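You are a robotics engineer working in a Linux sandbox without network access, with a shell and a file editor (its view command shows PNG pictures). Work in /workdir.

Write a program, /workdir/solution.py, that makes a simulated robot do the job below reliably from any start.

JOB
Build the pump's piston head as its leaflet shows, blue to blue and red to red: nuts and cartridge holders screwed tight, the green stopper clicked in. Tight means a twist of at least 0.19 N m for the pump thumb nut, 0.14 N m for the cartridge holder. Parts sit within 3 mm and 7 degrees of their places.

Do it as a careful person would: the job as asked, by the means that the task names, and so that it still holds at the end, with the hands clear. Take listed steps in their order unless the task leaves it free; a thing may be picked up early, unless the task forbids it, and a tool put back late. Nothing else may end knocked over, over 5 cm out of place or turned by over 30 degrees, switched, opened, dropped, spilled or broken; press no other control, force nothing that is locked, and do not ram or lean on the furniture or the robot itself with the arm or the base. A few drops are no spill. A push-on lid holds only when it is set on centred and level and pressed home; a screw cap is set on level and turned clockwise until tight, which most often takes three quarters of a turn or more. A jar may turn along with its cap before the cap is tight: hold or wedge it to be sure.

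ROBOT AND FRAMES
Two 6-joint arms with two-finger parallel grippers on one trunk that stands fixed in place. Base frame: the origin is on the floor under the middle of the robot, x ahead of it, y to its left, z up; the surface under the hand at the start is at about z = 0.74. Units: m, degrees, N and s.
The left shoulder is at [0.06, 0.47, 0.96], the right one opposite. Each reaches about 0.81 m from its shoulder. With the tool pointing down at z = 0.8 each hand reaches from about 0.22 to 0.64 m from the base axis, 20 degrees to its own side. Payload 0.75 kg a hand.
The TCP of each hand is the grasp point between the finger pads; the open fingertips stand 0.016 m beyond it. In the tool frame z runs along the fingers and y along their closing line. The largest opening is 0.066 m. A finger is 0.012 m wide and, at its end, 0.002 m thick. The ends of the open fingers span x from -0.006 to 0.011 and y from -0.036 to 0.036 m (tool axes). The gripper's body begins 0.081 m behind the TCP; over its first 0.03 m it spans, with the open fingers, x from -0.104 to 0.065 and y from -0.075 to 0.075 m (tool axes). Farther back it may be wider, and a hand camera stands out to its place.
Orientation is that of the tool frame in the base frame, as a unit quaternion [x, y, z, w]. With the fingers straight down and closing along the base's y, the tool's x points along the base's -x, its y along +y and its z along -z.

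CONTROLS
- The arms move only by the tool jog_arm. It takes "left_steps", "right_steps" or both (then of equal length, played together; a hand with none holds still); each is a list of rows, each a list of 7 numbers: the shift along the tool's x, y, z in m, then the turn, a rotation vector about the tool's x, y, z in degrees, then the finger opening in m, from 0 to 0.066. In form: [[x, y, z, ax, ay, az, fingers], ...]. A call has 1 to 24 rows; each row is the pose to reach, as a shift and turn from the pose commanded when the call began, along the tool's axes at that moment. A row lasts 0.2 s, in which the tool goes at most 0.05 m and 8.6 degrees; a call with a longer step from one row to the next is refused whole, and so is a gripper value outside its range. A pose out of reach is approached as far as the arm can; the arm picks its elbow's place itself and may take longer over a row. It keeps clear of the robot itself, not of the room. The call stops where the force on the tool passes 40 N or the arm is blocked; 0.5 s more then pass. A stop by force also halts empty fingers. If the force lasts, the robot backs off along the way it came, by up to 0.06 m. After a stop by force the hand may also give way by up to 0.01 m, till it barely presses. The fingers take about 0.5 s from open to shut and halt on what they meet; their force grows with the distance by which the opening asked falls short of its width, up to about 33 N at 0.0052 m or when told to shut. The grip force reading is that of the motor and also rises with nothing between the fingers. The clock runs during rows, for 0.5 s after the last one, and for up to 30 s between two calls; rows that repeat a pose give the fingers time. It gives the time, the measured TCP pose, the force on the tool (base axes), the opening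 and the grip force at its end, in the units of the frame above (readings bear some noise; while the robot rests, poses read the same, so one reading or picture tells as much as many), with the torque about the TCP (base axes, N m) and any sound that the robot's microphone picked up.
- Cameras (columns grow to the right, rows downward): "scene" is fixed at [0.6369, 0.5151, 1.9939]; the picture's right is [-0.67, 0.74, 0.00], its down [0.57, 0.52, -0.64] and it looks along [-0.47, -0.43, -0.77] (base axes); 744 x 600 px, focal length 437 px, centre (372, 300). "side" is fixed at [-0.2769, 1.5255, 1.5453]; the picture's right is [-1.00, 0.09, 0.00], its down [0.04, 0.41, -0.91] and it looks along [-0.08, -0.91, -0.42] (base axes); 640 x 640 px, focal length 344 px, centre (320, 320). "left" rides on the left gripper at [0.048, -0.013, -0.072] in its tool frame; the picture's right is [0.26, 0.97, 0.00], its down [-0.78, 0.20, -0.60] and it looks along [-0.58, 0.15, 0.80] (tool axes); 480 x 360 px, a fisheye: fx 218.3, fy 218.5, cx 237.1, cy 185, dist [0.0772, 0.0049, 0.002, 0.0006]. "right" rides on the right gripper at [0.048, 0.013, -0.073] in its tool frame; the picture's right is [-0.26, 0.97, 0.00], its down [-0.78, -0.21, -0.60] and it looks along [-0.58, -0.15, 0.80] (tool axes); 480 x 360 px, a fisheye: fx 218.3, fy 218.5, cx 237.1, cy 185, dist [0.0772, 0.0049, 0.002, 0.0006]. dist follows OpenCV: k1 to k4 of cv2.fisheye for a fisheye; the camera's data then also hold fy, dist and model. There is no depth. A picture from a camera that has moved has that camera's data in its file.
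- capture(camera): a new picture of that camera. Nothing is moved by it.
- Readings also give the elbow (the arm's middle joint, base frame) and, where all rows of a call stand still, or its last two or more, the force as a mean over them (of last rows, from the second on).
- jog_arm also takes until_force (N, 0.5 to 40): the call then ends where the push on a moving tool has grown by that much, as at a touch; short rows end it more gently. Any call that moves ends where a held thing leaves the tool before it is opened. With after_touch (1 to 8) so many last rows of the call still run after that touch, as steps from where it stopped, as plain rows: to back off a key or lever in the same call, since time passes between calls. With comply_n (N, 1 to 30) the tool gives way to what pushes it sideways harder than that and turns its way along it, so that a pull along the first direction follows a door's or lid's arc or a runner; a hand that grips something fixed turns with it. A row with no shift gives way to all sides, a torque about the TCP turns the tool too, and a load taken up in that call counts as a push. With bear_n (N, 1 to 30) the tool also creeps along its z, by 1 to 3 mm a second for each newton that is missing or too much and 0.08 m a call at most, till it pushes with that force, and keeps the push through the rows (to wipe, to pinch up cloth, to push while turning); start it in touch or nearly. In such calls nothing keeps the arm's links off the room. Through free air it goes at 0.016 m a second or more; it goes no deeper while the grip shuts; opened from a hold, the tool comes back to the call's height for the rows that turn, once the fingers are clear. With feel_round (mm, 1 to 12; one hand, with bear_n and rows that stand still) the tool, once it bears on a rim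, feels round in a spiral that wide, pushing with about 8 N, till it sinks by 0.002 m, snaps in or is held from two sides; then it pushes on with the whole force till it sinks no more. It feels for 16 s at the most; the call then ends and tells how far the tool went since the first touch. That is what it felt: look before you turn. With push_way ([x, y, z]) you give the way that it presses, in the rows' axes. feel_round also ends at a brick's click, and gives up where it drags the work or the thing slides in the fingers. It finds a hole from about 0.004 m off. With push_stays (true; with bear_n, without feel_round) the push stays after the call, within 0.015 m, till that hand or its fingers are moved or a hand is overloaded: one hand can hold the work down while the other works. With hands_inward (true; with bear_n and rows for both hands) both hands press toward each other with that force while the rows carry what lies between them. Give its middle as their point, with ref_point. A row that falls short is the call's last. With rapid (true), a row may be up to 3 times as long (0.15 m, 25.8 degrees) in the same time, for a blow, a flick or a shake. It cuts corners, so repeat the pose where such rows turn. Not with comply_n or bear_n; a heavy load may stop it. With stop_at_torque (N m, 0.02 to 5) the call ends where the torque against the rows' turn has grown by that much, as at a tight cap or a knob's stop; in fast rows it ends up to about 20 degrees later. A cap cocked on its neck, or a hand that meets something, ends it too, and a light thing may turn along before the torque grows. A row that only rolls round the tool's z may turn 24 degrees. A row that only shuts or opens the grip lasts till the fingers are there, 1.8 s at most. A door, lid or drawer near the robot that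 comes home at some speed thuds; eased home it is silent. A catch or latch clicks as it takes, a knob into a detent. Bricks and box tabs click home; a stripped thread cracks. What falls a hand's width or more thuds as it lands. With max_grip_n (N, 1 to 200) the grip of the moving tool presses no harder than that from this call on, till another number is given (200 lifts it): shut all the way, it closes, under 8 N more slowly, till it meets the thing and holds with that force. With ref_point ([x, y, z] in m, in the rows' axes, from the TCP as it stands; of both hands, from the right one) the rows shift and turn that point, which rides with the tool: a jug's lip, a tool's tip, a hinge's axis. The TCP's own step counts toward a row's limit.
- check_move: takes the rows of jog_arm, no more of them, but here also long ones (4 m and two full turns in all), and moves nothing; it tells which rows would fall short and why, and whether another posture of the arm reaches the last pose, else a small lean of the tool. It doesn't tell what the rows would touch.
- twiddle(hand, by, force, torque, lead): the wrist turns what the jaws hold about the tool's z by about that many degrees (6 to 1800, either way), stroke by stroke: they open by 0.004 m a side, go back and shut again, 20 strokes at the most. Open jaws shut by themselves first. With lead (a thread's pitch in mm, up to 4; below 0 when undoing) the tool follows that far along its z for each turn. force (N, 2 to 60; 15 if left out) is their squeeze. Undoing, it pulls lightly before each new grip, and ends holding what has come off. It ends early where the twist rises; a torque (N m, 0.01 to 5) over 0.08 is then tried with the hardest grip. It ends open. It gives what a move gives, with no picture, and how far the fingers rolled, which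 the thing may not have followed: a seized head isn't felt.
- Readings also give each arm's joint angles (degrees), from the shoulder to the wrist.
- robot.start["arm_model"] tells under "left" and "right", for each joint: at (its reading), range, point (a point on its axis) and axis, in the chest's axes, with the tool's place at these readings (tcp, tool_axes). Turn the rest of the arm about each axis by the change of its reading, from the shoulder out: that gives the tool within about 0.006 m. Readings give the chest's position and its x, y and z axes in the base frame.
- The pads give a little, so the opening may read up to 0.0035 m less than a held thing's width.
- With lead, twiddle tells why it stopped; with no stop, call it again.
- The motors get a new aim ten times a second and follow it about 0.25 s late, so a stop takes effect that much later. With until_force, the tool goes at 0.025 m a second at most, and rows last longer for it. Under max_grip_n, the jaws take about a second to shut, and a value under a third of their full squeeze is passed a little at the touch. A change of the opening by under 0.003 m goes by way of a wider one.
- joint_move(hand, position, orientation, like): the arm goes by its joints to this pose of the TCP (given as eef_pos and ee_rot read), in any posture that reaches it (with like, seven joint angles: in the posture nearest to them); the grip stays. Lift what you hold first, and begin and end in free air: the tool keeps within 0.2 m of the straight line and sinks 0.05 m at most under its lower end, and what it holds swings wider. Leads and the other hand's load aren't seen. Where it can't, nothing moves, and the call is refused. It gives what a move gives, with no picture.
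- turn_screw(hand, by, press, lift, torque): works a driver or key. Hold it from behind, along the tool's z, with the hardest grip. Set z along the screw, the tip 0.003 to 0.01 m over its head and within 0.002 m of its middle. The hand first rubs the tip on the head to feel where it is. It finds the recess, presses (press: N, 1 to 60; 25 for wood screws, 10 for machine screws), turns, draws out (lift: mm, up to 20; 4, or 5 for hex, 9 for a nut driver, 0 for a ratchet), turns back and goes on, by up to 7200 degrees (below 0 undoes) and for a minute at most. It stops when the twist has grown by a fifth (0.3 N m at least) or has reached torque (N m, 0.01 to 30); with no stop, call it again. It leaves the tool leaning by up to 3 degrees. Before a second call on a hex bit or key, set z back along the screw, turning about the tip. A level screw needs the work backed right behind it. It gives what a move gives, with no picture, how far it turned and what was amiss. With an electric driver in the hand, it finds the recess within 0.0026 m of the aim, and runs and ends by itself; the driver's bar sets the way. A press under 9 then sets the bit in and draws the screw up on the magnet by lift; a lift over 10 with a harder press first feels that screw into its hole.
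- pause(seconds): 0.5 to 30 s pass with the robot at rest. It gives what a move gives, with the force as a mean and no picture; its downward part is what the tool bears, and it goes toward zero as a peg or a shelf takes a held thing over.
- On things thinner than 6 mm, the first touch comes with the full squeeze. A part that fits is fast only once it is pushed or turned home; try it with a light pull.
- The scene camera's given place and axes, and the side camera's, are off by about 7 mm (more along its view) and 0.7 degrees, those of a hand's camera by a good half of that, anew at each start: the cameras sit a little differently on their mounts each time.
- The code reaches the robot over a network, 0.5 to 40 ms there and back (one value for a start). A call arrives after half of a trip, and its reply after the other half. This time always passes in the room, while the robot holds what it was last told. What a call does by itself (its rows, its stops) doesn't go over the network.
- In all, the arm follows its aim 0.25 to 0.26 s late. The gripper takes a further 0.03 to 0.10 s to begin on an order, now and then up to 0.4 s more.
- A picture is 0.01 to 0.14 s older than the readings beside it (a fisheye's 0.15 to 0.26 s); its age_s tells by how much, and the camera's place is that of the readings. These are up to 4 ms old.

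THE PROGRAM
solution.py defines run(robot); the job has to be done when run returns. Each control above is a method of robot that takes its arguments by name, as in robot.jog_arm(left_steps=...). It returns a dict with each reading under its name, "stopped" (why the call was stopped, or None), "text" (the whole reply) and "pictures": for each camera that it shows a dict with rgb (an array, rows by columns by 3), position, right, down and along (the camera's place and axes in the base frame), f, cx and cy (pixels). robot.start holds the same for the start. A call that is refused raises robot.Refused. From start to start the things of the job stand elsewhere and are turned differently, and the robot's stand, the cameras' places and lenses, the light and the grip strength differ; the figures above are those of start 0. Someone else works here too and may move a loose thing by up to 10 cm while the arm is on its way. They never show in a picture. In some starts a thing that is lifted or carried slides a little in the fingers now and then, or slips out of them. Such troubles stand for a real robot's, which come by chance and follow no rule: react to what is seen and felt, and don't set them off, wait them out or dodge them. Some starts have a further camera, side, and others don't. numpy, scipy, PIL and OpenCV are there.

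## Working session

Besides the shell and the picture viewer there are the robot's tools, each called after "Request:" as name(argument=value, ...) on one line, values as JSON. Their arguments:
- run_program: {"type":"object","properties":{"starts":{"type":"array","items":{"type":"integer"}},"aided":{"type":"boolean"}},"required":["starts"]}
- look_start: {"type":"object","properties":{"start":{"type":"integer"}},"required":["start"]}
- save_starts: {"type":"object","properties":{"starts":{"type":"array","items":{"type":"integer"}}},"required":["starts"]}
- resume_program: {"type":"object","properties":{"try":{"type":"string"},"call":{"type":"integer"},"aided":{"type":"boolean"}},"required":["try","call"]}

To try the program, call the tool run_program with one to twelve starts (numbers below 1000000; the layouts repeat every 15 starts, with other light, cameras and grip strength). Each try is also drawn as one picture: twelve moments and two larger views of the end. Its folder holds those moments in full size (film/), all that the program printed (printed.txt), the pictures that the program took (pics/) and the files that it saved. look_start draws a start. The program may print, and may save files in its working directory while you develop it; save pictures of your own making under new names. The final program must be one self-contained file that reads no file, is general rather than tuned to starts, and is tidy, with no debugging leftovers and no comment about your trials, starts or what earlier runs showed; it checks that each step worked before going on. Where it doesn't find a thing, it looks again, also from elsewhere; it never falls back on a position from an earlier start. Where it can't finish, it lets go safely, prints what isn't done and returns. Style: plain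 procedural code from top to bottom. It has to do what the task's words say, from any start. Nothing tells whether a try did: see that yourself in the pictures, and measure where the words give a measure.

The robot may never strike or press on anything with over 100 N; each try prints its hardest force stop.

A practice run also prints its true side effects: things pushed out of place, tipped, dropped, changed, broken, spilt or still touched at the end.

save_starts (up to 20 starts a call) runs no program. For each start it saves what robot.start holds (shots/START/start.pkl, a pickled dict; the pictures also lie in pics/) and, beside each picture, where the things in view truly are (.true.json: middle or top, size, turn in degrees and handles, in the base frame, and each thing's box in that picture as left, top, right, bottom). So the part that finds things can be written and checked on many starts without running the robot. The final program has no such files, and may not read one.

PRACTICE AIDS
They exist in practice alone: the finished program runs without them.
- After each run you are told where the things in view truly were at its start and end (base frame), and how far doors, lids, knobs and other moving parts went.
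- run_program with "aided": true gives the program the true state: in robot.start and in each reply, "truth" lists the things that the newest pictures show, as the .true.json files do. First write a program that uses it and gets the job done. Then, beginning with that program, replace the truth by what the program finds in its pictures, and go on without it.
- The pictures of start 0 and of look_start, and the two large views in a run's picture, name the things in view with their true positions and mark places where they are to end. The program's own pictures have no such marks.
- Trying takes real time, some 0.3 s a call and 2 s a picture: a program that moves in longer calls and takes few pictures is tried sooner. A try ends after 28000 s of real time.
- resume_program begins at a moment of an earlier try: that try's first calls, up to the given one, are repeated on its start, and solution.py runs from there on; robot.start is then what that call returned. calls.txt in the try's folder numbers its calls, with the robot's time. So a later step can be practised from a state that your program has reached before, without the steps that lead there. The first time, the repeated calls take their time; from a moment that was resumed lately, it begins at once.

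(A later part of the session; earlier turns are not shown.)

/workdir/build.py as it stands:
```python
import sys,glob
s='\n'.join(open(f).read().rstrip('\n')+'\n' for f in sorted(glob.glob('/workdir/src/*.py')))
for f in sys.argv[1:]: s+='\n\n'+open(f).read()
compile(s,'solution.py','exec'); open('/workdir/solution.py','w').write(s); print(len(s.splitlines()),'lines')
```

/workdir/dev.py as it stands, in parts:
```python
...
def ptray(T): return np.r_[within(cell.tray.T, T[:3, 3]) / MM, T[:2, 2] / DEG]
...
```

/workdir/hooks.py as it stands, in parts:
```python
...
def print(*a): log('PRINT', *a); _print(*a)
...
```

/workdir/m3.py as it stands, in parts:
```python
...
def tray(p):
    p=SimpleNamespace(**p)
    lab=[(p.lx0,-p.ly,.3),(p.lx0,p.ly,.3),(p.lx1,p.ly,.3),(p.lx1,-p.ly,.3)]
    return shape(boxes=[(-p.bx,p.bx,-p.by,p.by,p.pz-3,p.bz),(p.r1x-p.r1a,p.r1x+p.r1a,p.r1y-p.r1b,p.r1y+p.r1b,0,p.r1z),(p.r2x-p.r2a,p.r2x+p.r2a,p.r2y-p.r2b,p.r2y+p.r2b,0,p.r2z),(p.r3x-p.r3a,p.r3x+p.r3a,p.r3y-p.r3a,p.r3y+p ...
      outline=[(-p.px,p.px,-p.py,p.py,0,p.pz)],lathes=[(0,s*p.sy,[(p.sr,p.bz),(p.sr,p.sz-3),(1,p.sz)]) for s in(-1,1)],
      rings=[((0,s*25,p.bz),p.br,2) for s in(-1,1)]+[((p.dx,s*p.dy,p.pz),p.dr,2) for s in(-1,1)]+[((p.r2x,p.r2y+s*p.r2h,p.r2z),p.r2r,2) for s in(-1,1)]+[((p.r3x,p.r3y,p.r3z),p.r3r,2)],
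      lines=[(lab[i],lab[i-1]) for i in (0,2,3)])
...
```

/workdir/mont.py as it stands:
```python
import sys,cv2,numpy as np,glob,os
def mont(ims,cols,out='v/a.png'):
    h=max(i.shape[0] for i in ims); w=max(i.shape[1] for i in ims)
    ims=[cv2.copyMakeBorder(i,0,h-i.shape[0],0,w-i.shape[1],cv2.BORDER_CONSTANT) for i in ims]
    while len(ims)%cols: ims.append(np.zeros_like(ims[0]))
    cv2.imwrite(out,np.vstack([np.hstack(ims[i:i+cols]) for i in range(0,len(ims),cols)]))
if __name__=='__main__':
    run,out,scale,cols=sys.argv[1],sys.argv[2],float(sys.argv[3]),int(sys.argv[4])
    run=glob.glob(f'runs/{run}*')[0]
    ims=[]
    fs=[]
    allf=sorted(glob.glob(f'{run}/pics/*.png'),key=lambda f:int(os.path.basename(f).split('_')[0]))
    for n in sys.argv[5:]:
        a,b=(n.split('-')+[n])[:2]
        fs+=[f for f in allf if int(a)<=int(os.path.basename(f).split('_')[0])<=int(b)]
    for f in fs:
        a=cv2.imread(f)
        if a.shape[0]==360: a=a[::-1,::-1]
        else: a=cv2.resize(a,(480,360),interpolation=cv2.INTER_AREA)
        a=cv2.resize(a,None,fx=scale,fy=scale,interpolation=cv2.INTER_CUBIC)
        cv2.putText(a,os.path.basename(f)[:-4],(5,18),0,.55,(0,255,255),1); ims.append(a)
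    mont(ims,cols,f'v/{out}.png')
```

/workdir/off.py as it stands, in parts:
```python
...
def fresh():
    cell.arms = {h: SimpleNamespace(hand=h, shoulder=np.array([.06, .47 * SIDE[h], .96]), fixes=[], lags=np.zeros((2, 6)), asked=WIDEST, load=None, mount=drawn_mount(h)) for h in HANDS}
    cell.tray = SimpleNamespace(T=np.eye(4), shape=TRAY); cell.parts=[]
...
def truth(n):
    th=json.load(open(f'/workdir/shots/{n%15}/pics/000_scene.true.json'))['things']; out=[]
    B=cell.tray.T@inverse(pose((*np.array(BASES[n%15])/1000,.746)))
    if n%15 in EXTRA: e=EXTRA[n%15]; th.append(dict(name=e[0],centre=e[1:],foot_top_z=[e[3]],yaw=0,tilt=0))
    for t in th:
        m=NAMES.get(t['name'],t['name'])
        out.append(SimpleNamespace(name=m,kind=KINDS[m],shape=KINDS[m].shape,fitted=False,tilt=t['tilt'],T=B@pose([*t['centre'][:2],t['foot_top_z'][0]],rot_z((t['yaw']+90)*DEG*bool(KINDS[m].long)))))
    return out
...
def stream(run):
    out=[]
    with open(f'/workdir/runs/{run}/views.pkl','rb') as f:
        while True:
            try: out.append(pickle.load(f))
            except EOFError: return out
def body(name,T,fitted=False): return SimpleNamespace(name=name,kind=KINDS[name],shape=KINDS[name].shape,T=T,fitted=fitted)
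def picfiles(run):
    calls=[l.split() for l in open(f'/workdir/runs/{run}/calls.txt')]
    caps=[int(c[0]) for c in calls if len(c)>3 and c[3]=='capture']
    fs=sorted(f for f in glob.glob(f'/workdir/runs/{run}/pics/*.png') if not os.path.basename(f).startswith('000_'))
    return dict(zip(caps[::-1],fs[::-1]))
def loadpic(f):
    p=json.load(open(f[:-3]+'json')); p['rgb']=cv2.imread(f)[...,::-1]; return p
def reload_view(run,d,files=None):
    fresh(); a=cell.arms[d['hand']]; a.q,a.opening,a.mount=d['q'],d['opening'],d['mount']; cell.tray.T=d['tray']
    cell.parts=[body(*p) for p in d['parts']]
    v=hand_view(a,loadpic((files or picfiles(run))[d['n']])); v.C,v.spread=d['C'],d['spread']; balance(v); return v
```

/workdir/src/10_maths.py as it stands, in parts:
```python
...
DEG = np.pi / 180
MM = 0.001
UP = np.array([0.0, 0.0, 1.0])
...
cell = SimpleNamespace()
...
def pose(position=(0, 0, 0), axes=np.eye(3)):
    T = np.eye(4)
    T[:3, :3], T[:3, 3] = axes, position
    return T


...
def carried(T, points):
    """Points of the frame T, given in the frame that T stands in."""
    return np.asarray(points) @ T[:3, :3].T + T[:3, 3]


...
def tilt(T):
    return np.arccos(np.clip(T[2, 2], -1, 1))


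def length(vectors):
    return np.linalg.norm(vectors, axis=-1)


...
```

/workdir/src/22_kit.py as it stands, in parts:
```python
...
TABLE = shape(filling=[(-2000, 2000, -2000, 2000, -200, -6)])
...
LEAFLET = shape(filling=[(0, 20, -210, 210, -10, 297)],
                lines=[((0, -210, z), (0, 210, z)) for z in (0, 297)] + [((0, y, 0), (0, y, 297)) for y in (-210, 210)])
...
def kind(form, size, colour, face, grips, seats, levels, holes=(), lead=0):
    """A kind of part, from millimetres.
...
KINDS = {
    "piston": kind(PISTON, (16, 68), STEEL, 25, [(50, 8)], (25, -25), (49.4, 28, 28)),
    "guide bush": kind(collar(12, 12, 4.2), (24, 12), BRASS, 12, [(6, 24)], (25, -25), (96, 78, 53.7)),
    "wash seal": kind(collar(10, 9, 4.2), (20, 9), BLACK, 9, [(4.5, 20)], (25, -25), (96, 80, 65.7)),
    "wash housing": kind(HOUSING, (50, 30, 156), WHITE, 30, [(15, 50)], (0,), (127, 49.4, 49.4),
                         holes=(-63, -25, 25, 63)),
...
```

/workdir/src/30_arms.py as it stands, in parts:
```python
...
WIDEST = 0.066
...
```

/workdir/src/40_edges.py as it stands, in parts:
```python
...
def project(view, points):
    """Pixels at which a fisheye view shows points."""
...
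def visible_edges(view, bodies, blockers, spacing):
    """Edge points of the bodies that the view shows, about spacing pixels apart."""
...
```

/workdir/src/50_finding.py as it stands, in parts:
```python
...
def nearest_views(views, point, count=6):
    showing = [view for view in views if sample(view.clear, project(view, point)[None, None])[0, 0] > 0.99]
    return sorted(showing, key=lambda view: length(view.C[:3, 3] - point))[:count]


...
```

```bash
cd /workdir && cat > z1.py <<'EOF'
from off import *
def zoom(v,b,S=8,R=30,over=True):
    c=project(v,carried(b.T,b.kind.height/2*UP)).round().astype(int); x0,y0=c-R
    im=cv2.copyMakeBorder(v.raw,60,60,60,60,0)[y0+60:y0+60+2*R,x0+60:x0+60+2*R]
    im=cv2.resize((255*(im[...,::-1]/255.)**.6).astype('u1'),None,fx=S,fy=S,interpolation=cv2.INTER_CUBIC)
    if over:
      for q in project(v,visible_edges(v,[b],[],1.5)[0]):
        p=((q-(x0,y0)+.5)*S-.5).round().astype(int); cv2.circle(im,tuple(map(int,p)),1,(255,0,255),-1)
    return im[::-1,::-1].copy()
if __name__=='__main__':
    ims=[]
    for a in sys.argv[3:]:
        run,ns=a.split(':'); files=picfiles(run); S={d['nv']:d for d in stream(run)}
        for n in ns.split(','):
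            d=S[int(n)]; v=reload_view(run,d,files); v.raw=loadpic(files[d['n']])['rgb']; R=int(sys.argv[1])
            ims.append(zoom(v,body(d['name'],d['T']),S=190//R,R=R))
    mont(ims,int(sys.argv[2]))
EOF
python3 z1.py 31 4 014_start15:11,18,22,26,40,44,20,52 014_start23:11,23,46,44
```

```text
(no output)
```

View /workdir/v/a.png

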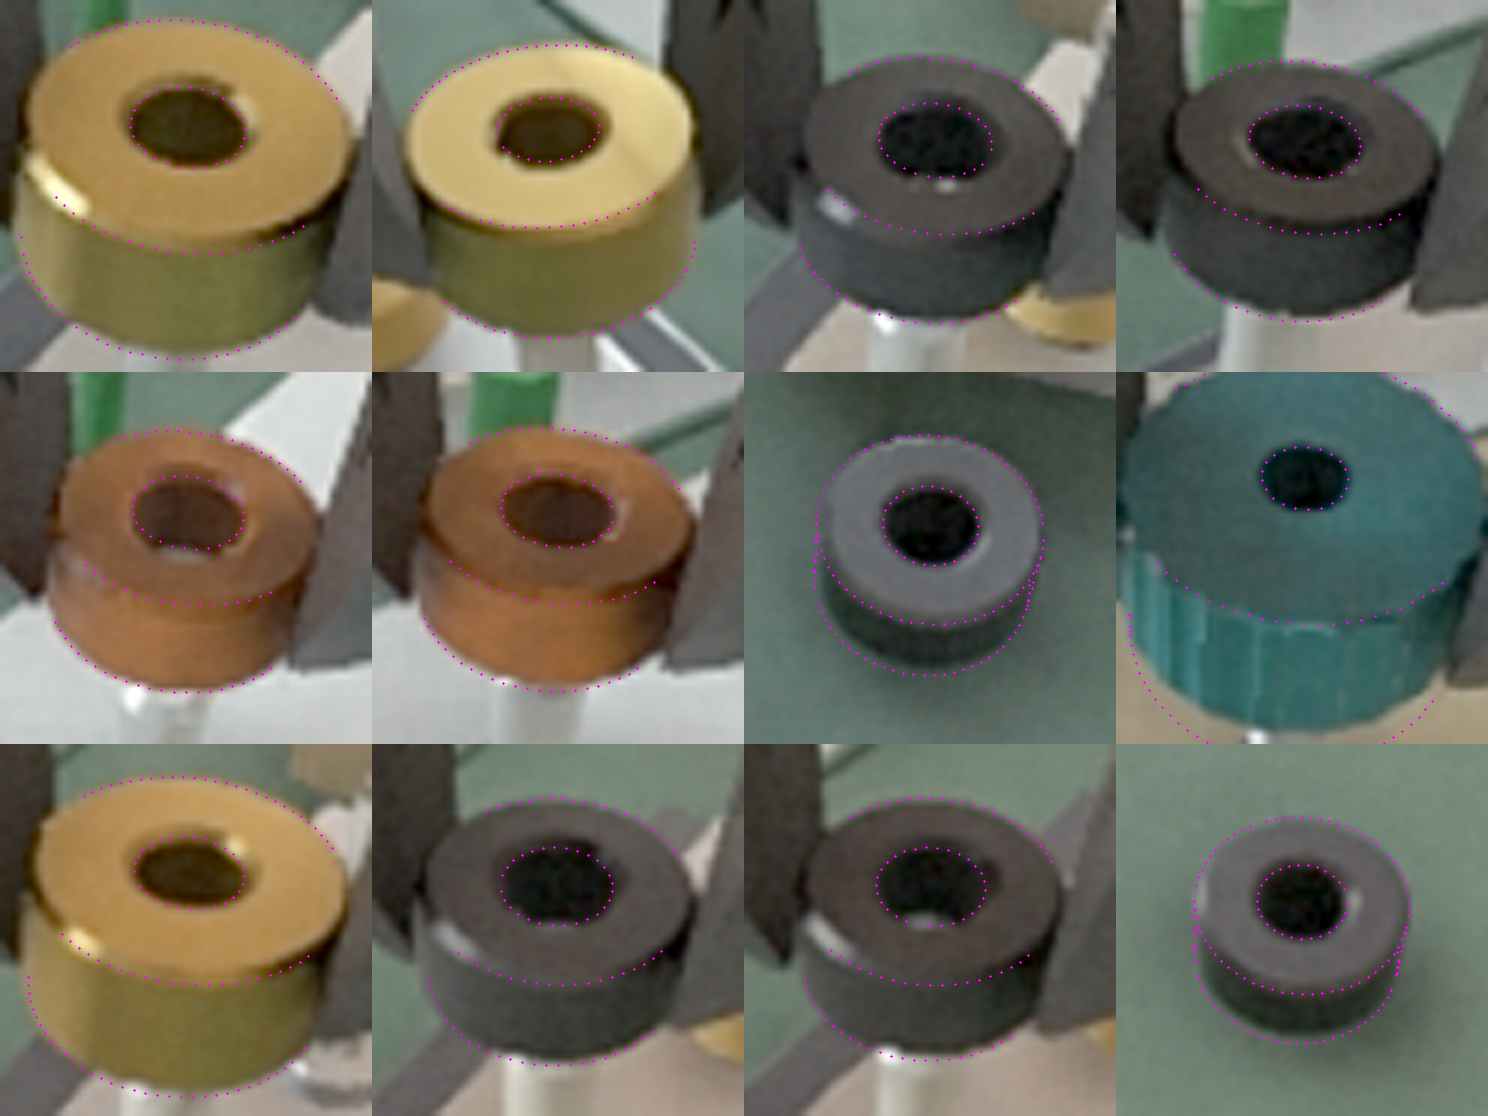

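```bash
cd /workdir && grep STOCK runs/014_start23/log.txt | sed -n '1p;4p;8p;12p' | tr -s ' ' | tr ';' '\n' | grep -n "piston 0\|holder\|stopper 0"; cat > z2.py <<'EOF'
from z1 import *
def stock_views(run,n):
    s=pickle.load(open(f'runs/{run}/stock_{n}.pkl','rb')); files=picfiles(run); views=[]
    for k,h,C,q,m in s['views']:
        v=reload_view(run,dict(hand=h,q=q,opening=WIDEST,mount=m,tray=s['tray'],parts=s['parts'],n=k,C=C,spread=None),files); v.raw=loadpic(files[k])['rgb']; v.n=k; views.append(v)
    cell.leaflet=SimpleNamespace(T=s['leaflet'],shape=LEAFLET); cell.table=SimpleNamespace(T=s['tray'],shape=TABLE)
    return views
if __name__=='__main__':
    views=stock_views(sys.argv[1],int(sys.argv[2])); ims=[]; R=int(sys.argv[3])
    for a in sys.argv[4:]:
        if a[0].isalpha(): bs=[p for p in cell.parts if p.name==a]; over=True
        else: bs=[body('wash seal',cell.tray.T@pose(np.array(eval(a))*MM))]; over=False
        for b in bs: ims+=[zoom(v,b,S=170//R,R=R,over=over) for v in nearest_views(views,b.T[:3,3],4)]
    mont(ims,4)
EOF
python3 z2.py 014_start23 80 55 stopper piston
```

```text
11: piston 0.52 [-65 300 0 0 0]
12: piston 0.50 [-65 250 0 0 0]
13: cartridge holder 0.71 [ -90 -107 0 0 0]
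14: cartridge holder 0.61 [-225 -166 -6 0 0]
19: stopper 0.45 [ -60 -262 12 -7 56]
28: piston 0.52 [-196 8 4 -2 -57]
29: piston 0.51 [-65 300 0 0 0]
30: cartridge holder 0.67 [ -90 -108 -1 0 0]
31: cartridge holder 0.60 [-224 -166 -6 0 0]
44: piston 0.53 [-196 8 4 -2 -57]
45: cartridge holder 0.64 [ -90 -108 -1 0 0]
46: cartridge holder 0.59 [-224 -166 -6 0 0]
59: piston 0.53 [-65 250 0 0 0]
60: cartridge holder 0.66 [ -90 -108 -1 0 0]
61: cartridge holder 0.59 [-224 -166 -6 0 0]
```

View /workdir/v/a.png

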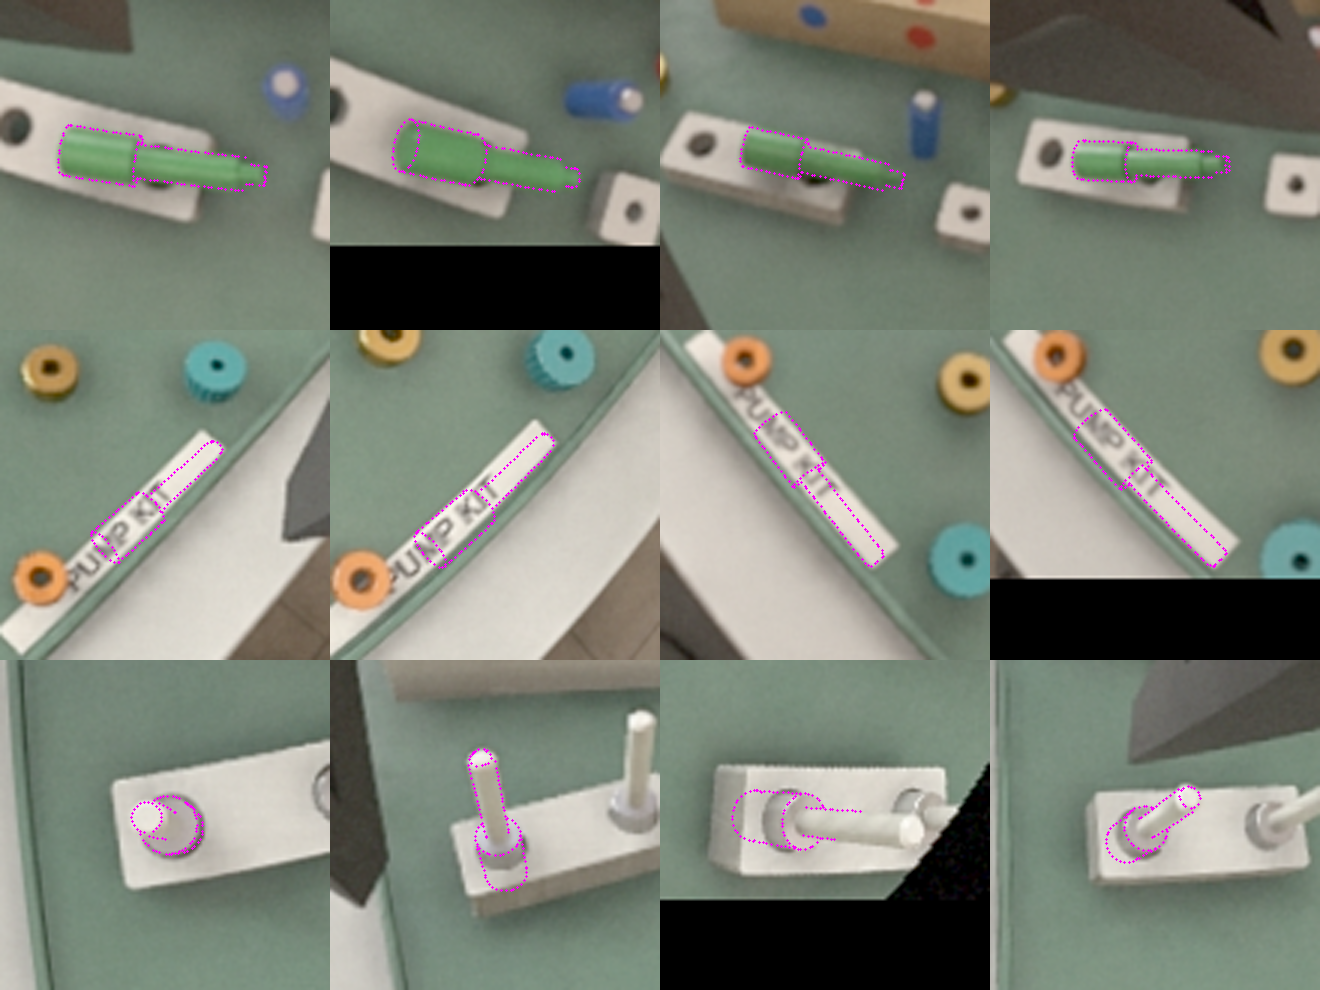

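```bash
cd /workdir && cat > /tmp/a.py <<'EOF'
import json,glob
BASES={0:(505,0),1:(505,0),4:(505,0),7:(505,0),8:(505,0),12:(505,0),2:(555,100),3:(555,50),14:(555,50),5:(555,0),10:(555,0),6:(605,-100),9:(505,-50),11:(505,100),13:(555,-50)}
import os
print(sorted(map(int,os.listdir('shots'))))
for n in sorted(map(int,os.listdir('shots'))):
    th={}
    for f in glob.glob(f'shots/{n}/pics/*.true.json'):
        for t in json.load(open(f))['things']: th[t['name'],tuple(t['centre'])]=t
    b=BASES[n%15]
    print(n,b,len(th),'; '.join('%s %d %d %d t%d'%(t['name'].split()[-1] if 'cartr' not in t['name'] else t['name'].split()[0],round(t['centre'][0]*1000-b[0]),round(t['centre'][1]*1000-b[1]),round(t['foot_top_z'][0]*1000-746),t['tilt']) for t in th.values() if t['tilt']>2 or 'stopper' in t['name'] or 'check' in t['name'] or round(t['foot_top_z'][0]*1000-746) not in (0,-6)))
EOF
python3 /tmp/a.py
```

```text
[0, 1, 2, 3, 4, 5, 6, 7, 8, 9, 10, 11, 12, 13, 14]
0 (505, 0) 16 inlet -163 -278 0 t0; outlet -170 -313 0 t0
1 (505, 0) 16 inlet -43 -141 0 t0; outlet -183 54 0 t0; stopper -110 -37 0 t0
2 (555, 100) 16 inlet -56 -398 -6 t0; outlet -81 -326 0 t0
3 (555, 50) 16 inlet -158 -254 0 t0; outlet -108 47 0 t0
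4 (505, 0) 16 inlet -147 48 0 t0; outlet -88 -19 0 t0
5 (555, 0) 16 inlet -111 11 0 t0; outlet -110 -94 0 t0
6 (605, -100) 16 inlet -248 64 -6 t0; outlet -161 -83 0 t0
7 (505, 0) 16 inlet -121 -104 0 t0; outlet -224 -70 -6 t0; nut -221 -227 -13 t42; nut -220 126 -9 t20
8 (505, 0) 16 inlet -35 -264 0 t0; outlet -14 -297 0 t0
9 (505, -50) 16 inlet -241 -53 -6 t0; outlet -42 -120 0 t0
10 (555, 0) 16 inlet -197 -242 0 t0; outlet 162 -262 -6 t0
11 (505, 100) 16 inlet -157 -133 0 t0; outlet -163 -215 0 t0
12 (505, 0) 16 inlet -234 -148 -6 t0; outlet -35 -288 0 t0
13 (555, -50) 16 inlet -137 -235 0 t0; outlet -125 -275 0 t0
14 (555, 50) 16 inlet -167 -141 0 t0; outlet 51 -332 0 t0; nut -222 -78 -9 t17
```

```bash
cd /workdir && cat t4.py; ls runs/01[23]*/rec.pkl; for n in 2 8 9 10 12 13 14; do ls runs/01[23]_start$n/pics/*.png | wc -l; done; cat mont.py
```

```text
from off import *
ORDER=['pump head','wash housing','thumb nut','guide bush','piston seal','stopper','inlet cartridge','outlet cartridge','cartridge holder','piston','wash seal']
res={}
for n in map(int,sys.argv[1:]):
    views=surveyed(n); tr=truth(n); t0=time.time()
    cell.leaflet=find_leaflet(views); print(n,'leaflet %.2f'%cell.leaflet.match,ptray(cell.leaflet.T),'%.1f'%(time.time()-t0),end=' ')
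    for name in ORDER:
        f=detect(views,name); k=len(KINDS[name].seats); s=''
        for i,p in enumerate(f[:k+1]):
            d=min([length((p.T-t.T)[:2,3]) for t in tr if t.name==name],default=.099)/MM
            s+=('| ' if i==k else '')+'%.2f'%p.score+('(%.0fmm) '%d if d>2.5 and i<k else ' ')+('t%.0f '%(tilt(p.T)/DEG) if tilt(p.T)>2*DEG else '')
            if name=='pump head' and i==0: s+='y%.0f '%(step_between(p.T,[t for t in tr if t.name==name][0].T)[5]/DEG)
        res.setdefault(name,[]).append(f'{n}: '+s); cell.parts+=f[:k]
    print('%.1f s'%(time.time()-t0))
for k,v in res.items(): print(k,'  '.join(v))
runs/012_start0/rec.pkl
runs/012_start1/rec.pkl
runs/012_start2/rec.pkl
runs/012_start3/rec.pkl
runs/012_start4/rec.pkl
runs/012_start5/rec.pkl
runs/012_start6/rec.pkl
runs/012_start7/rec.pkl
runs/013_start10/rec.pkl
runs/013_start11/rec.pkl
runs/013_start12/rec.pkl
runs/013_start13/rec.pkl
runs/013_start14/rec.pkl
runs/013_start2/rec.pkl
runs/013_start8/rec.pkl
runs/013_start9/rec.pkl
12
6
6
6
6
6
6
import sys,cv2,numpy as np,glob,os
def mont(ims,cols,out='v/a.png'):
    h=max(i.shape[0] for i in ims); w=max(i.shape[1] for i in ims)
    ims=[cv2.copyMakeBorder(i,0,h-i.shape[0],0,w-i.shape[1],cv2.BORDER_CONSTANT) for i in ims]
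    while len(ims)%cols: ims.append(np.zeros_like(ims[0]))
    cv2.imwrite(out,np.vstack([np.hstack(ims[i:i+cols]) for i in range(0,len(ims),cols)]))
if __name__=='__main__':
    run,out,scale,cols=sys.argv[1],sys.argv[2],float(sys.argv[3]),int(sys.argv[4])
    run=glob.glob(f'runs/{run}*')[0]
    ims=[]
    fs=[]
    allf=sorted(glob.glob(f'{run}/pics/*.png'),key=lambda f:int(os.path.basename(f).split('_')[0]))
    for n in sys.argv[5:]:
        a,b=(n.split('-')+[n])[:2]
        fs+=[f for f in allf if int(a)<=int(os.path.basename(f).split('_')[0])<=int(b)]
    for f in fs:
        a=cv2.imread(f)
        if a.shape[0]==360: a=a[::-1,::-1]
        else: a=cv2.resize(a,(480,360),interpolation=cv2.INTER_AREA)
        a=cv2.resize(a,None,fx=scale,fy=scale,interpolation=cv2.INTER_CUBIC)
        cv2.putText(a,os.path.basename(f)[:-4],(5,18),0,.55,(0,255,255),1); ims.append(a)
    mont(ims,cols,f'v/{out}.png')
```

```bash
cd /workdir && echo "fit = lambda n, y: None" > /tmp/only.py && python3 build.py dev.py hooks.py /tmp/only.py
```

```text
1688 lines
```

Request:
run_program(starts=[17,25,27,28,29,38,22,21])

```text
start 17: the program ran to its end; ended at 62 s after 45 calls; force stops 0; side effects: none; picture: runs/015_start17/film.png
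truly, at the start (base frame, m): pump piston middle [0.49, 0.4, 0.78], turned -90.0 degrees; guide bush middle [0.401, 0.378, 0.752], turned 53.0 degrees; wash seal middle [0.331, 0.289, 0.744], turned 12.0 degrees; piston seal middle [0.308, 0.008, 0.744], turned 41.0 degrees; pump piston middle [0.49, 0.35, 0.78], turned -90.0 degrees; guide bush middle [0.313, 0.24, 0.746], turned -9.0 degrees; wash seal middle [0.639, 0.346, 0.75], turned -137.0 degrees; piston seal middle [0.313, 0.364, 0.744], turned 170.0 degrees; wash housing middle [0.577, 0.336, 0.761], turned 89.0 degrees; pump head middle [0.582, -0.172, 0.767], turned -137.0 degrees; inlet check cartridge middle [0.499, -0.298, 0.756], turned -47.0 degrees; outlet check cartridge middle [0.474, -0.226, 0.762], turned -146.0 degrees; pump thumb nut middle [0.403, 0.314, 0.754], turned 125.0 degrees; cartridge holder middle [0.409, -0.124, 0.765], turned -15.0 degrees; pump thumb nut middle [0.36, -0.008, 0.754], turned 169.0 degrees; cartridge holder middle [0.416, 0.054, 0.765], turned 149.0 degrees
truly, at the end (base frame, m): pump piston middle [0.49, 0.4, 0.78], turned -90.0 degrees; guide bush middle [0.401, 0.378, 0.752], turned 53.0 degrees; pump piston middle [0.49, 0.35, 0.78], turned -90.0 degrees; guide bush middle [0.313, 0.24, 0.746], turned -9.0 degrees; wash seal middle [0.639, 0.346, 0.75], turned -137.0 degrees; wash housing middle [0.577, 0.336, 0.761], turned 89.0 degrees; pump head middle [0.582, -0.172, 0.767], turned -137.0 degrees; inlet check cartridge middle [0.499, -0.298, 0.756], turned -47.0 degrees; outlet check cartridge middle [0.474, -0.226, 0.762], turned -146.0 degrees; pump thumb nut middle [0.403, 0.314, 0.754], turned 125.0 degrees; cartridge holder middle [0.409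, -0.124, 0.765], turned -15.0 degrees; pump thumb nut middle [0.36, -0.008, 0.754], turned 169.0 degrees; cartridge holder middle [0.416, 0.054, 0.765], turned 149.0 degrees; purge stopper middle [0.534, -0.05, 0.776], turned 132.0 degrees
The piston head is built.

start 25: the program ran to its end; ended at 60 s after 45 calls; force stops 0; side effects: none; picture: runs/015_start25/film.png
truly, at the start (base frame, m): pump piston middle [0.49, 0.3, 0.78], turned -90.0 degrees; guide bush middle [0.365, -0.001, 0.752], turned -118.0 degrees; wash seal middle [0.397, 0.249, 0.75], turned 85.0 degrees; pump piston middle [0.49, 0.25, 0.78], turned -90.0 degrees; guide bush middle [0.313, -0.174, 0.746], turned 135.0 degrees; wash seal middle [0.52, 0.176, 0.75], turned 77.0 degrees; piston seal middle [0.412, 0.385, 0.744], turned 109.0 degrees; wash housing middle [0.59, 0.225, 0.761], turned -90.0 degrees; pump head middle [0.59, -0.225, 0.767], turned -90.0 degrees; inlet check cartridge middle [0.358, -0.242, 0.762], turned -28.0 degrees; outlet check cartridge middle [0.717, -0.262, 0.756], turned 17.0 degrees; pump thumb nut middle [0.408, 0.199, 0.754], turned 10.0 degrees; cartridge holder middle [0.382, -0.111, 0.765], turned -70.0 degrees; pump thumb nut middle [0.365, 0.297, 0.754], turned -80.0 degrees; cartridge holder middle [0.464, -0.269, 0.765], turned 135.0 degrees; purge stopper middle [0.528, -0.188, 0.776], turned 119.0 degrees
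truly, at the end (base frame, m): pump piston middle [0.49, 0.3, 0.78], turned -90.0 degrees; guide bush middle [0.365, -0.001, 0.752], turned -118.0 degrees; pump piston middle [0.49, 0.25, 0.78], turned -90.0 degrees; guide bush middle [0.313, -0.174, 0.746], turned 135.0 degrees; wash seal middle [0.52, 0.176, 0.75], turned 77.0 degrees; wash housing middle [0.59, 0.225, 0.761], turned -90.0 degrees; pump head middle [0.59, -0.225, 0.767], turned -90.0 degrees; inlet check cartridge middle [0.358, -0.242, 0.762], turned -28.0 degrees; outlet check cartridge middle [0.717, -0.262, 0.756], turned 17.0 degrees; pump thumb nut middle [0.408, 0.199, 0.754], turned 10.0 degrees; cartridge holder middle [0.382, -0.111, 0.765], turned -70.0 degrees; pump thumb nut middle [0.365, 0.297, 0.754], turned -80.0 degrees; cartridge holder middle [0.464, -0.269, 0.765], turned 135.0 degrees; purge stopper middle [0.528, -0.188, 0.776], turned 119.0 degrees
The piston head is built.

start 27: the program ran to its end; ended at 59 s after 45 calls; force stops 0; side effects: none; picture: runs/015_start27/film.png
truly, at the start (base frame, m): pump piston middle [0.44, 0.3, 0.78], turned -90.0 degrees; guide bush middle [0.267, 0.168, 0.746], turned 165.0 degrees; wash seal middle [0.596, 0.155, 0.75], turned -65.0 degrees; piston seal middle [0.428, 0.125, 0.75], turned 179.0 degrees; pump piston middle [0.44, 0.25, 0.78], turned -90.0 degrees; guide bush middle [0.261, 0.283, 0.746], turned -21.0 degrees; wash seal middle [0.263, 0.04, 0.744], turned -81.0 degrees; piston seal middle [0.314, 0.232, 0.75], turned 75.0 degrees; wash housing middle [0.524, 0.194, 0.761], turned 75.0 degrees; pump head middle [0.54, -0.225, 0.767], turned -90.0 degrees; inlet check cartridge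 middle [0.271, -0.149, 0.756], turned 174.0 degrees; outlet check cartridge middle [0.47, -0.288, 0.762], turned 138.0 degrees; pump thumb nut middle [0.317, -0.011, 0.754], turned 123.0 degrees; cartridge holder middle [0.335, -0.11, 0.765], turned 2.0 degrees; pump thumb nut middle [0.329, 0.173, 0.754], turned -98.0 degrees; cartridge holder middle [0.359, -0.327, 0.765], turned -99.0 degrees
truly, at the end (base frame, m): pump piston middle [0.44, 0.3, 0.78], turned -90.0 degrees; guide bush middle [0.267, 0.168, 0.746], turned 165.0 degrees; wash seal middle [0.596, 0.155, 0.75], turned -65.0 degrees; piston seal middle [0.428, 0.125, 0.75], turned 179.0 degrees; pump piston middle [0.44, 0.25, 0.78], turned -90.0 degrees; guide bush middle [0.261, 0.283, 0.746], turned -21.0 degrees; wash seal middle [0.263, 0.04, 0.744], turned -81.0 degrees; piston seal middle [0.314, 0.232, 0.75], turned 75.0 degrees; wash housing middle [0.524, 0.194, 0.761], turned 75.0 degrees; pump head middle [0.54, -0.225, 0.767], turned -90.0 degrees; inlet check cartridge middle [0.271, -0.149, 0.756], turned 174.0 degrees; outlet check cartridge middle [0.47, -0.288, 0.762], turned 138.0 degrees; pump thumb nut middle [0.317, -0.011, 0.754], turned 123.0 degrees; cartridge holder middle [0.335, -0.11, 0.765], turned 2.0 degrees; pump thumb nut middle [0.329, 0.173, 0.754], turned -98.0 degrees; cartridge holder middle [0.359, -0.327, 0.765], turned -99.0 degrees
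The piston head is built.

start 28: the program ran to its end; ended at 60 s after 45 calls; force stops 0; side effects: none; picture: runs/015_start28/film.png
truly, at the start (base frame, m): pump piston middle [0.49, 0.25, 0.78], turned -90.0 degrees; guide bush middle [0.387, 0.021, 0.752], turned -151.0 degrees; wash seal middle [0.375, 0.252, 0.75], turned 36.0 degrees; piston seal middle [0.563, 0.282, 0.75], turned -62.0 degrees; pump piston middle [0.49, 0.2, 0.78], turned -90.0 degrees; guide bush middle [0.449, 0.104, 0.752], turned -59.0 degrees; wash seal middle [0.521, 0.359, 0.744], turned -104.0 degrees; piston seal middle [0.361, 0.1, 0.75], turned 71.0 degrees; wash housing middle [0.59, 0.175, 0.761], turned -90.0 degrees; pump head middle [0.59, -0.275, 0.767], turned -90.0 degrees; inlet check cartridge middle [0.418, -0.285, 0.762], turned 104.0 degrees; outlet check cartridge middle [0.43, -0.325, 0.762], turned 106.0 degrees; pump thumb nut middle [0.325, -0.194, 0.748], turned 4.0 degrees; cartridge holder middle [0.378, -0.308, 0.765], turned -76.0 degrees; pump thumb nut middle [0.647, -0.201, 0.754], turned 179.0 degrees; cartridge holder middle [0.37, -0.242, 0.765], turned -114.0 degrees
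truly, at the end (base frame, m): pump piston middle [0.49, 0.25, 0.78], turned -90.0 degrees; guide bush middle [0.387, 0.021, 0.752], turned -151.0 degrees; wash seal middle [0.375, 0.252, 0.75], turned 36.0 degrees; piston seal middle [0.563, 0.282, 0.75], turned -62.0 degrees; pump piston middle [0.49, 0.2, 0.78], turned -90.0 degrees; guide bush middle [0.449, 0.104, 0.752], turned -59.0 degrees; wash seal middle [0.521, 0.359, 0.744], turned -104.0 degrees; piston seal middle [0.361, 0.1, 0.75], turned 71.0 degrees; wash housing middle [0.59, 0.175, 0.761], turned -90.0 degrees; pump head middle [0.59, -0.275, 0.767], turned -90.0 degrees; inlet check cartridge middle [0.418, -0.285, 0.762], turned 104.0 degrees; outlet check cartridge middle [0.43, -0.325, 0.762], turned 106.0 degrees; pump thumb nut middle [0.325, -0.194, 0.748], turned 4.0 degrees; cartridge holder middle [0.378, -0.308, 0.765], turned -76.0 degrees; pump thumb nut middle [0.647, -0.201, 0.754], turned 179.0 degrees; cartridge holder middle [0.37, -0.242, 0.765], turned -114.0 degrees
The piston head is built.

start 29: the program ran to its end; ended at 150 s after 83 calls; force stops 0; side effects: none; picture: runs/015_start29/film.png
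truly, at the start (base frame, m): pump piston middle [0.49, 0.35, 0.78], turned -90.0 degrees; guide bush middle [0.412, 0.447, 0.746], turned 44.0 degrees; wash seal middle [0.442, 0.275, 0.75], turned 141.0 degrees; piston seal middle [0.454, 0.047, 0.75], turned -119.0 degrees; pump piston middle [0.49, 0.3, 0.78], turned -90.0 degrees; guide bush middle [0.362, 0.223, 0.752], turned -153.0 degrees; wash seal middle [0.642, 0.237, 0.75], turned -172.0 degrees; piston seal middle [0.466, -0.07, 0.75], turned 2.0 degrees; wash housing middle [0.59, 0.275, 0.761], turned -90.0 degrees; pump head middle [0.58, -0.146, 0.767], turned 52.0 degrees; inlet check cartridge middle [0.388, -0.091, 0.762], turned 176.0 degrees; outlet check cartridge middle [0.606, -0.282, 0.762], turned -72.0 degrees; pump thumb nut middle [0.401, 0.178, 0.754], turned -173.0 degrees; cartridge holder middle [0.441, -0.262, 0.765], turned 147.0 degrees; pump thumb nut middle [0.333, -0.028, 0.75], turned -120.0 degrees; cartridge holder middle [0.33, -0.08, 0.759], turned 50.0 degrees
truly, at the end (base frame, m): pump piston middle [0.49, 0.35, 0.78], turned -90.0 degrees; guide bush middle [0.412, 0.447, 0.746], turned 44.0 degrees; wash seal middle [0.442, 0.275, 0.75], turned 141.0 degrees; piston seal middle [0.454, 0.047, 0.75], turned -119.0 degrees; pump piston middle [0.49, 0.3, 0.78], turned -90.0 degrees; guide bush middle [0.362, 0.223, 0.752], turned -153.0 degrees; wash seal middle [0.642, 0.237, 0.75], turned -172.0 degrees; piston seal middle [0.466, -0.07, 0.75], turned 2.0 degrees; wash housing middle [0.59, 0.275, 0.761], turned -90.0 degrees; pump head middle [0.58, -0.146, 0.767], turned 52.0 degrees; inlet check cartridge middle [0.388, -0.091, 0.762], turned 176.0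 degrees; outlet check cartridge middle [0.606, -0.282, 0.762], turned -72.0 degrees; pump thumb nut middle [0.401, 0.178, 0.754], turned -173.0 degrees; cartridge holder middle [0.441, -0.262, 0.765], turned 147.0 degrees; pump thumb nut middle [0.333, -0.028, 0.75], turned -120.0 degrees; cartridge holder middle [0.33, -0.08, 0.759], turned 50.0 degrees
The piston head is built.

start 38: the program ran to its end; ended at 77 s after 45 calls; force stops 0; side effects: none; picture: runs/015_start38/film.png
truly, at the start (base frame, m): pump piston middle [0.44, 0.3, 0.78], turned -90.0 degrees; guide bush middle [0.38, -0.032, 0.752], turned -140.0 degrees; wash seal middle [0.279, 0.075, 0.744], turned 157.0 degrees; piston seal middle [0.317, 0.035, 0.75], turned -170.0 degrees; pump piston middle [0.44, 0.25, 0.78], turned -90.0 degrees; guide bush middle [0.47, -0.132, 0.752], turned -113.0 degrees; wash seal middle [0.351, 0.389, 0.744], turned -62.0 degrees; piston seal middle [0.596, 0.089, 0.75], turned 19.0 degrees; wash housing middle [0.551, 0.248, 0.761], turned -104.0 degrees; pump head middle [0.54, -0.225, 0.767], turned -90.0 degrees; inlet check cartridge middle [0.47, -0.264, 0.762], turned 96.0 degrees; outlet check cartridge middle [0.491, -0.297, 0.762], turned -70.0 degrees; pump thumb nut middle [0.327, -0.081, 0.754], turned 1.0 degrees; cartridge holder middle [0.415, -0.108, 0.765], turned -52.0 degrees; pump thumb nut middle [0.318, -0.262, 0.754], turned 140.0 degrees; cartridge holder middle [0.28, -0.166, 0.759], turned -157.0 degrees
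truly, at the end (base frame, m): pump piston middle [0.44, 0.3, 0.78], turned -90.0 degrees; guide bush middle [0.38, -0.032, 0.752], turned -140.0 degrees; wash seal middle [0.279, 0.075, 0.744], turned 157.0 degrees; piston seal middle [0.317, 0.035, 0.75], turned -170.0 degrees; pump piston middle [0.44, 0.25, 0.78], turned -90.0 degrees; guide bush middle [0.47, -0.132, 0.752], turned -113.0 degrees; piston seal middle [0.596, 0.089, 0.75], turned 19.0 degrees; wash housing middle [0.551, 0.248, 0.761], turned -104.0 degrees; pump head middle [0.54, -0.225, 0.767], turned -90.0 degrees; inlet check cartridge middle [0.47, -0.264, 0.762], turned 96.0 degrees; outlet check cartridge middle [0.491, -0.297, 0.762], turned -70.0 degrees; pump thumb nut middle [0.327, -0.081, 0.754], turned 1.0 degrees; cartridge holder middle [0.415, -0.108, 0.765], turned -52.0 degrees; pump thumb nut middle [0.318, -0.262, 0.754], turned 140.0 degrees; cartridge holder middle [0.28, -0.166, 0.759], turned -157.0 degrees; purge stopper middle [0.441, -0.232, 0.764], turned -3.0 degrees
The piston head is built.

start 22: the program ran to its end; ended at 59 s after 45 calls; force stops 0; side effects: none; picture: runs/015_start22/film.png
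truly, at the start (base frame, m): pump piston middle [0.44, 0.3, 0.78], turned -90.0 degrees; guide bush middle [0.335, 0.198, 0.752], turned -161.0 degrees; wash seal middle [0.485, 0.291, 0.75], turned -125.0 degrees; piston seal middle [0.275, -0.125, 0.744], turned 62.0 degrees; pump piston middle [0.44, 0.25, 0.78], turned -90.0 degrees; guide bush middle [0.384, 0.264, 0.752], turned 158.0 degrees; wash seal middle [0.48, 0.16, 0.75], turned 163.0 degrees; piston seal middle [0.326, 0.299, 0.75], turned -83.0 degrees; wash housing middle [0.555, 0.198, 0.761], turned 94.0 degrees; pump head middle [0.512, -0.189, 0.767], turned 113.0 degrees; inlet check cartridge middle [0.384, -0.104, 0.762], turned 170.0 degrees; outlet check cartridge middle [0.281, -0.07, 0.756], turned 121.0 degrees; pump thumb nut middle [0.284, -0.227, 0.751], turned -3.0 degrees; cartridge holder middle [0.313, -0.02, 0.765], turned -113.0 degrees; pump thumb nut middle [0.285, 0.126, 0.75], turned -75.0 degrees; cartridge holder middle [0.366, -0.047, 0.765], turned -21.0 degrees
truly, at the end (base frame, m): pump piston middle [0.44, 0.3, 0.78], turned -90.0 degrees; guide bush middle [0.335, 0.198, 0.752], turned -161.0 degrees; wash seal middle [0.485, 0.291, 0.75], turned -125.0 degrees; piston seal middle [0.275, -0.125, 0.744], turned 62.0 degrees; pump piston middle [0.44, 0.25, 0.78], turned -90.0 degrees; guide bush middle [0.384, 0.264, 0.752], turned 158.0 degrees; wash seal middle [0.48, 0.16, 0.75], turned 163.0 degrees; piston seal middle [0.326, 0.299, 0.75], turned -83.0 degrees; wash housing middle [0.555, 0.198, 0.761], turned 94.0 degrees; pump head middle [0.512, -0.189, 0.767], turned 113.0 degrees; inlet check cartridge middle [0.384, -0.104, 0.762], turned 170.0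 degrees; outlet check cartridge middle [0.281, -0.07, 0.756], turned 121.0 degrees; pump thumb nut middle [0.284, -0.227, 0.751], turned -3.0 degrees; cartridge holder middle [0.313, -0.02, 0.765], turned -113.0 degrees; pump thumb nut middle [0.285, 0.126, 0.75], turned -75.0 degrees; cartridge holder middle [0.366, -0.047, 0.765], turned -21.0 degrees
The piston head is built.

start 21: the program ran to its end; ended at 59 s after 45 calls; force stops 0; side effects: none; picture: runs/015_start21/film.png
truly, at the start (base frame, m): pump piston middle [0.54, 0.2, 0.78], turned -90.0 degrees; guide bush middle [0.415, 0.04, 0.752], turned 42.0 degrees; wash seal middle [0.546, 0.101, 0.75], turned 149.0 degrees; piston seal middle [0.455, -0.015, 0.75], turned -102.0 degrees; pump piston middle [0.54, 0.15, 0.78], turned -90.0 degrees; guide bush middle [0.521, 0.328, 0.746], turned 159.0 degrees; wash seal middle [0.524, 0.046, 0.75], turned 116.0 degrees; piston seal middle [0.512, -0.102, 0.75], turned -150.0 degrees; wash housing middle [0.64, 0.125, 0.761], turned -90.0 degrees; pump head middle [0.631, -0.31, 0.767], turned -46.0 degrees; inlet check cartridge middle [0.357, -0.036, 0.756], turned 102.0 degrees; outlet check cartridge middle [0.444, -0.183, 0.762], turned -25.0 degrees; pump thumb nut middle [0.429, -0.276, 0.754], turned 153.0 degrees; cartridge holder middle [0.747, -0.365, 0.759], turned 155.0 degrees; pump thumb nut middle [0.413, -0.132, 0.754], turned -112.0 degrees; cartridge holder middle [0.492, -0.301, 0.765], turned 59.0 degrees
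truly, at the end (base frame, m): pump piston middle [0.54, 0.2, 0.78], turned -90.0 degrees; guide bush middle [0.415, 0.04, 0.752], turned 42.0 degrees; wash seal middle [0.546, 0.101, 0.75], turned 149.0 degrees; piston seal middle [0.455, -0.015, 0.75], turned -102.0 degrees; pump piston middle [0.54, 0.15, 0.78], turned -90.0 degrees; guide bush middle [0.521, 0.328, 0.746], turned 159.0 degrees; wash seal middle [0.524, 0.046, 0.75], turned 116.0 degrees; piston seal middle [0.512, -0.102, 0.75], turned -150.0 degrees; wash housing middle [0.64, 0.125, 0.761], turned -90.0 degrees; pump head middle [0.631, -0.31, 0.767], turned -46.0 degrees; inlet check cartridge middle [0.357, -0.036, 0.756], turned 102.0 degrees; outlet check cartridge middle [0.444, -0.183, 0.762], turned -25.0 degrees; pump thumb nut middle [0.429, -0.276, 0.754], turned 153.0 degrees; cartridge holder middle [0.747, -0.365, 0.759], turned 155.0 degrees; pump thumb nut middle [0.413, -0.132, 0.754], turned -112.0 degrees; cartridge holder middle [0.492, -0.301, 0.765], turned 59.0 degrees
The piston head is built.
```

```bash
cd /workdir; cat > t7.py <<'EOF'
from z2 import *
import z2
for run in sys.argv[1:]:
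    run=os.path.basename(run); n=int(run.split('start')[1]); k=min(int(f.split('_')[-1][:-4]) for f in glob.glob(f'runs/{run}/state_*.pkl')) if glob.glob(f'runs/{run}/state_*.pkl') else max(int(f.split('_')[-1][:-4]) for f in glob.glob(f'runs/{run}/stock_*.pkl'))
    s=pickle.load(open(f'runs/{run}/stock_{k}.pkl','rb')); fresh(); cell.tray.T=s['tray']; tr=truth(n); out=[]
    for name,T,_ in s['parts']:
        d=min([length(carried(T,KINDS[name].height/2*UP)[:2]-t.T[:2,3]) for t in tr if t.name==name],default=.099)/MM
        if d>2 or tilt(T)>2*DEG: out.append('%s d%.0f %s t%.0f'%(name,d,ptray(T)[:3].round(),tilt(T)/DEG))
    print(run,k,len(s['parts']),out)
EOF
python3 t7.py runs/015*; for r in runs/015*; do grep STOCK $r/log.txt | sed -E 's/ \[[-0-9 ]+\]//g' | sed -E 's/(pump|wash h|cartridge|guide|thumb) ?//g'; done
```

```text
015_start17 42 17 ['stopper d99 [ -21. -150.   -0.] t0']
015_start21 42 17 []
015_start22 42 17 ['stopper d99 [ -84. -236.   -0.] t0', 'thumb nut d0 [-216. -229.   -3.] t44', 'thumb nut d1 [-216.  125.   -4.] t20']
015_start25 42 17 ['stopper d99 [ -27. -187.   -0.] t0']
015_start27 42 17 ['stopper d99 [-101. -251.   -0.] t0']
015_start28 42 17 []
015_start29 80 16 ['stopper d99 [-192. -244.   -0.] t0', 'thumb nut d1 [-219.  -78.   -5.] t19', 'piston d306 [-196.    9.    4.] t95', 'piston d259 [-196.   61.    7.] t90']
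015_start38 42 17 ['stopper d99 [ -60. -262.   13.] t82']
  44.1 STOCK missing [] head 0.69; ousing 0.77; stopper 0.45; inlet 0.45; outlet 0.53; nut 0.80; nut 0.65; bush 0.55; bush 0.45; piston seal 0.67; piston seal 0.57; piston 0.50; piston 0.45; holder 0.76; holder 0.70; wash seal 0.56; wash seal 0.36
  43.1 STOCK missing [] head 0.71; ousing 0.85; stopper 0.56; inlet 0.62; outlet 0.39; nut 0.76; nut 0.73; bush 0.74; bush 0.71; piston seal 0.72; piston seal 0.68; piston 0.51; piston 0.45; holder 0.72; holder 0.49; wash seal 0.57; wash seal 0.54
  43.0 STOCK missing [] head 0.78; ousing 0.79; stopper 0.59; inlet 0.53; outlet 0.53; nut 0.70; nut 0.67; bush 0.60; bush 0.48; piston seal 0.71; piston seal 0.70; piston 0.42; piston 0.38; holder 0.66; holder 0.55; wash seal 0.44; wash seal 0.35
  43.0 STOCK missing [] head 0.72; ousing 0.83; stopper 0.53; inlet 0.45; outlet 0.47; nut 0.87; nut 0.68; bush 0.65; bush 0.61; piston seal 0.67; piston seal 0.46; piston 0.43; piston 0.39; holder 0.60; holder 0.57; wash seal 0.65; wash seal 0.53
  42.9 STOCK missing [] head 0.71; ousing 0.85; stopper 0.57; inlet 0.56; outlet 0.52; nut 0.85; nut 0.81; bush 0.53; bush 0.52; piston seal 0.81; piston seal 0.79; piston 0.47; piston 0.43; holder 0.74; holder 0.65; wash seal 0.56; wash seal 0.50
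  44.0 STOCK missing [] head 0.71; ousing 0.78; stopper 0.54; inlet 0.54; outlet 0.54; nut 0.72; nut 0.71; bush 0.73; bush 0.51; piston seal 0.75; piston seal 0.66; piston 0.48; piston 0.47; holder 0.70; holder 0.70; wash seal 0.60; wash seal 0.52
  43.9 STOCK missing ['bush', 'holder'] head 0.63; ousing 0.57; stopper 0.46; inlet 0.50; outlet 0.55; nut 0.87; nut 0.66; bush 0.53; piston seal 0.74; piston seal 0.49; piston 0.42; piston 0.39; holder 0.68; wash seal 0.47; wash seal 0.38
  43.9 STOCK missing ['bush', 'holder'] head 0.63; ousing 0.57; stopper 0.46; inlet 0.50; outlet 0.55; nut 0.87; nut 0.66; bush 0.53; piston seal 0.74; piston seal 0.49; piston 0.47; piston 0.45; holder 0.68; wash seal 0.47; wash seal 0.38
 113.5 STOCK missing ['bush'] head 0.49; ousing 0.45; stopper 0.41; inlet 0.43; outlet 0.50; nut 0.84; nut 0.58; bush 0.55; piston seal 0.77; piston seal 0.62; piston 0.43; piston 0.41; holder 0.65; holder 0.36; wash seal 0.55; wash seal 0.46
 113.5 STOCK missing ['bush'] head 0.49; ousing 0.45; stopper 0.41; inlet 0.43; outlet 0.50; nut 0.84; nut 0.58; bush 0.55; piston seal 0.77; piston seal 0.62; piston 0.47; piston 0.46; holder 0.65; holder 0.36; wash seal 0.55; wash seal 0.46
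  44.0 STOCK missing ['stopper'] head 0.67; ousing 0.79; inlet 0.64; outlet 0.59; nut 0.88; nut 0.86; bush 0.75; bush 0.73; piston seal 0.81; piston seal 0.67; piston 0.54; piston 0.53; holder 0.66; holder 0.59; wash seal 0.64; wash seal 0.64
  44.0 STOCK missing [] head 0.67; ousing 0.79; stopper 0.47; inlet 0.64; outlet 0.59; nut 0.88; nut 0.86; bush 0.75; bush 0.73; piston seal 0.81; piston seal 0.67; piston 0.54; piston 0.53; holder 0.66; holder 0.59; wash seal 0.64; wash seal 0.64
```

```bash
cd /workdir && grep -c unlocated runs/015*/log.txt; python3 z2.py 015_start29 80 42 "(-143,397,-6)" "(-225,-130,10)" "wash housing"
```

```text
runs/015_start17/log.txt:0
runs/015_start21/log.txt:0
runs/015_start22/log.txt:0
runs/015_start25/log.txt:0
runs/015_start27/log.txt:0
runs/015_start28/log.txt:0
runs/015_start29/log.txt:0
runs/015_start38/log.txt:0
```

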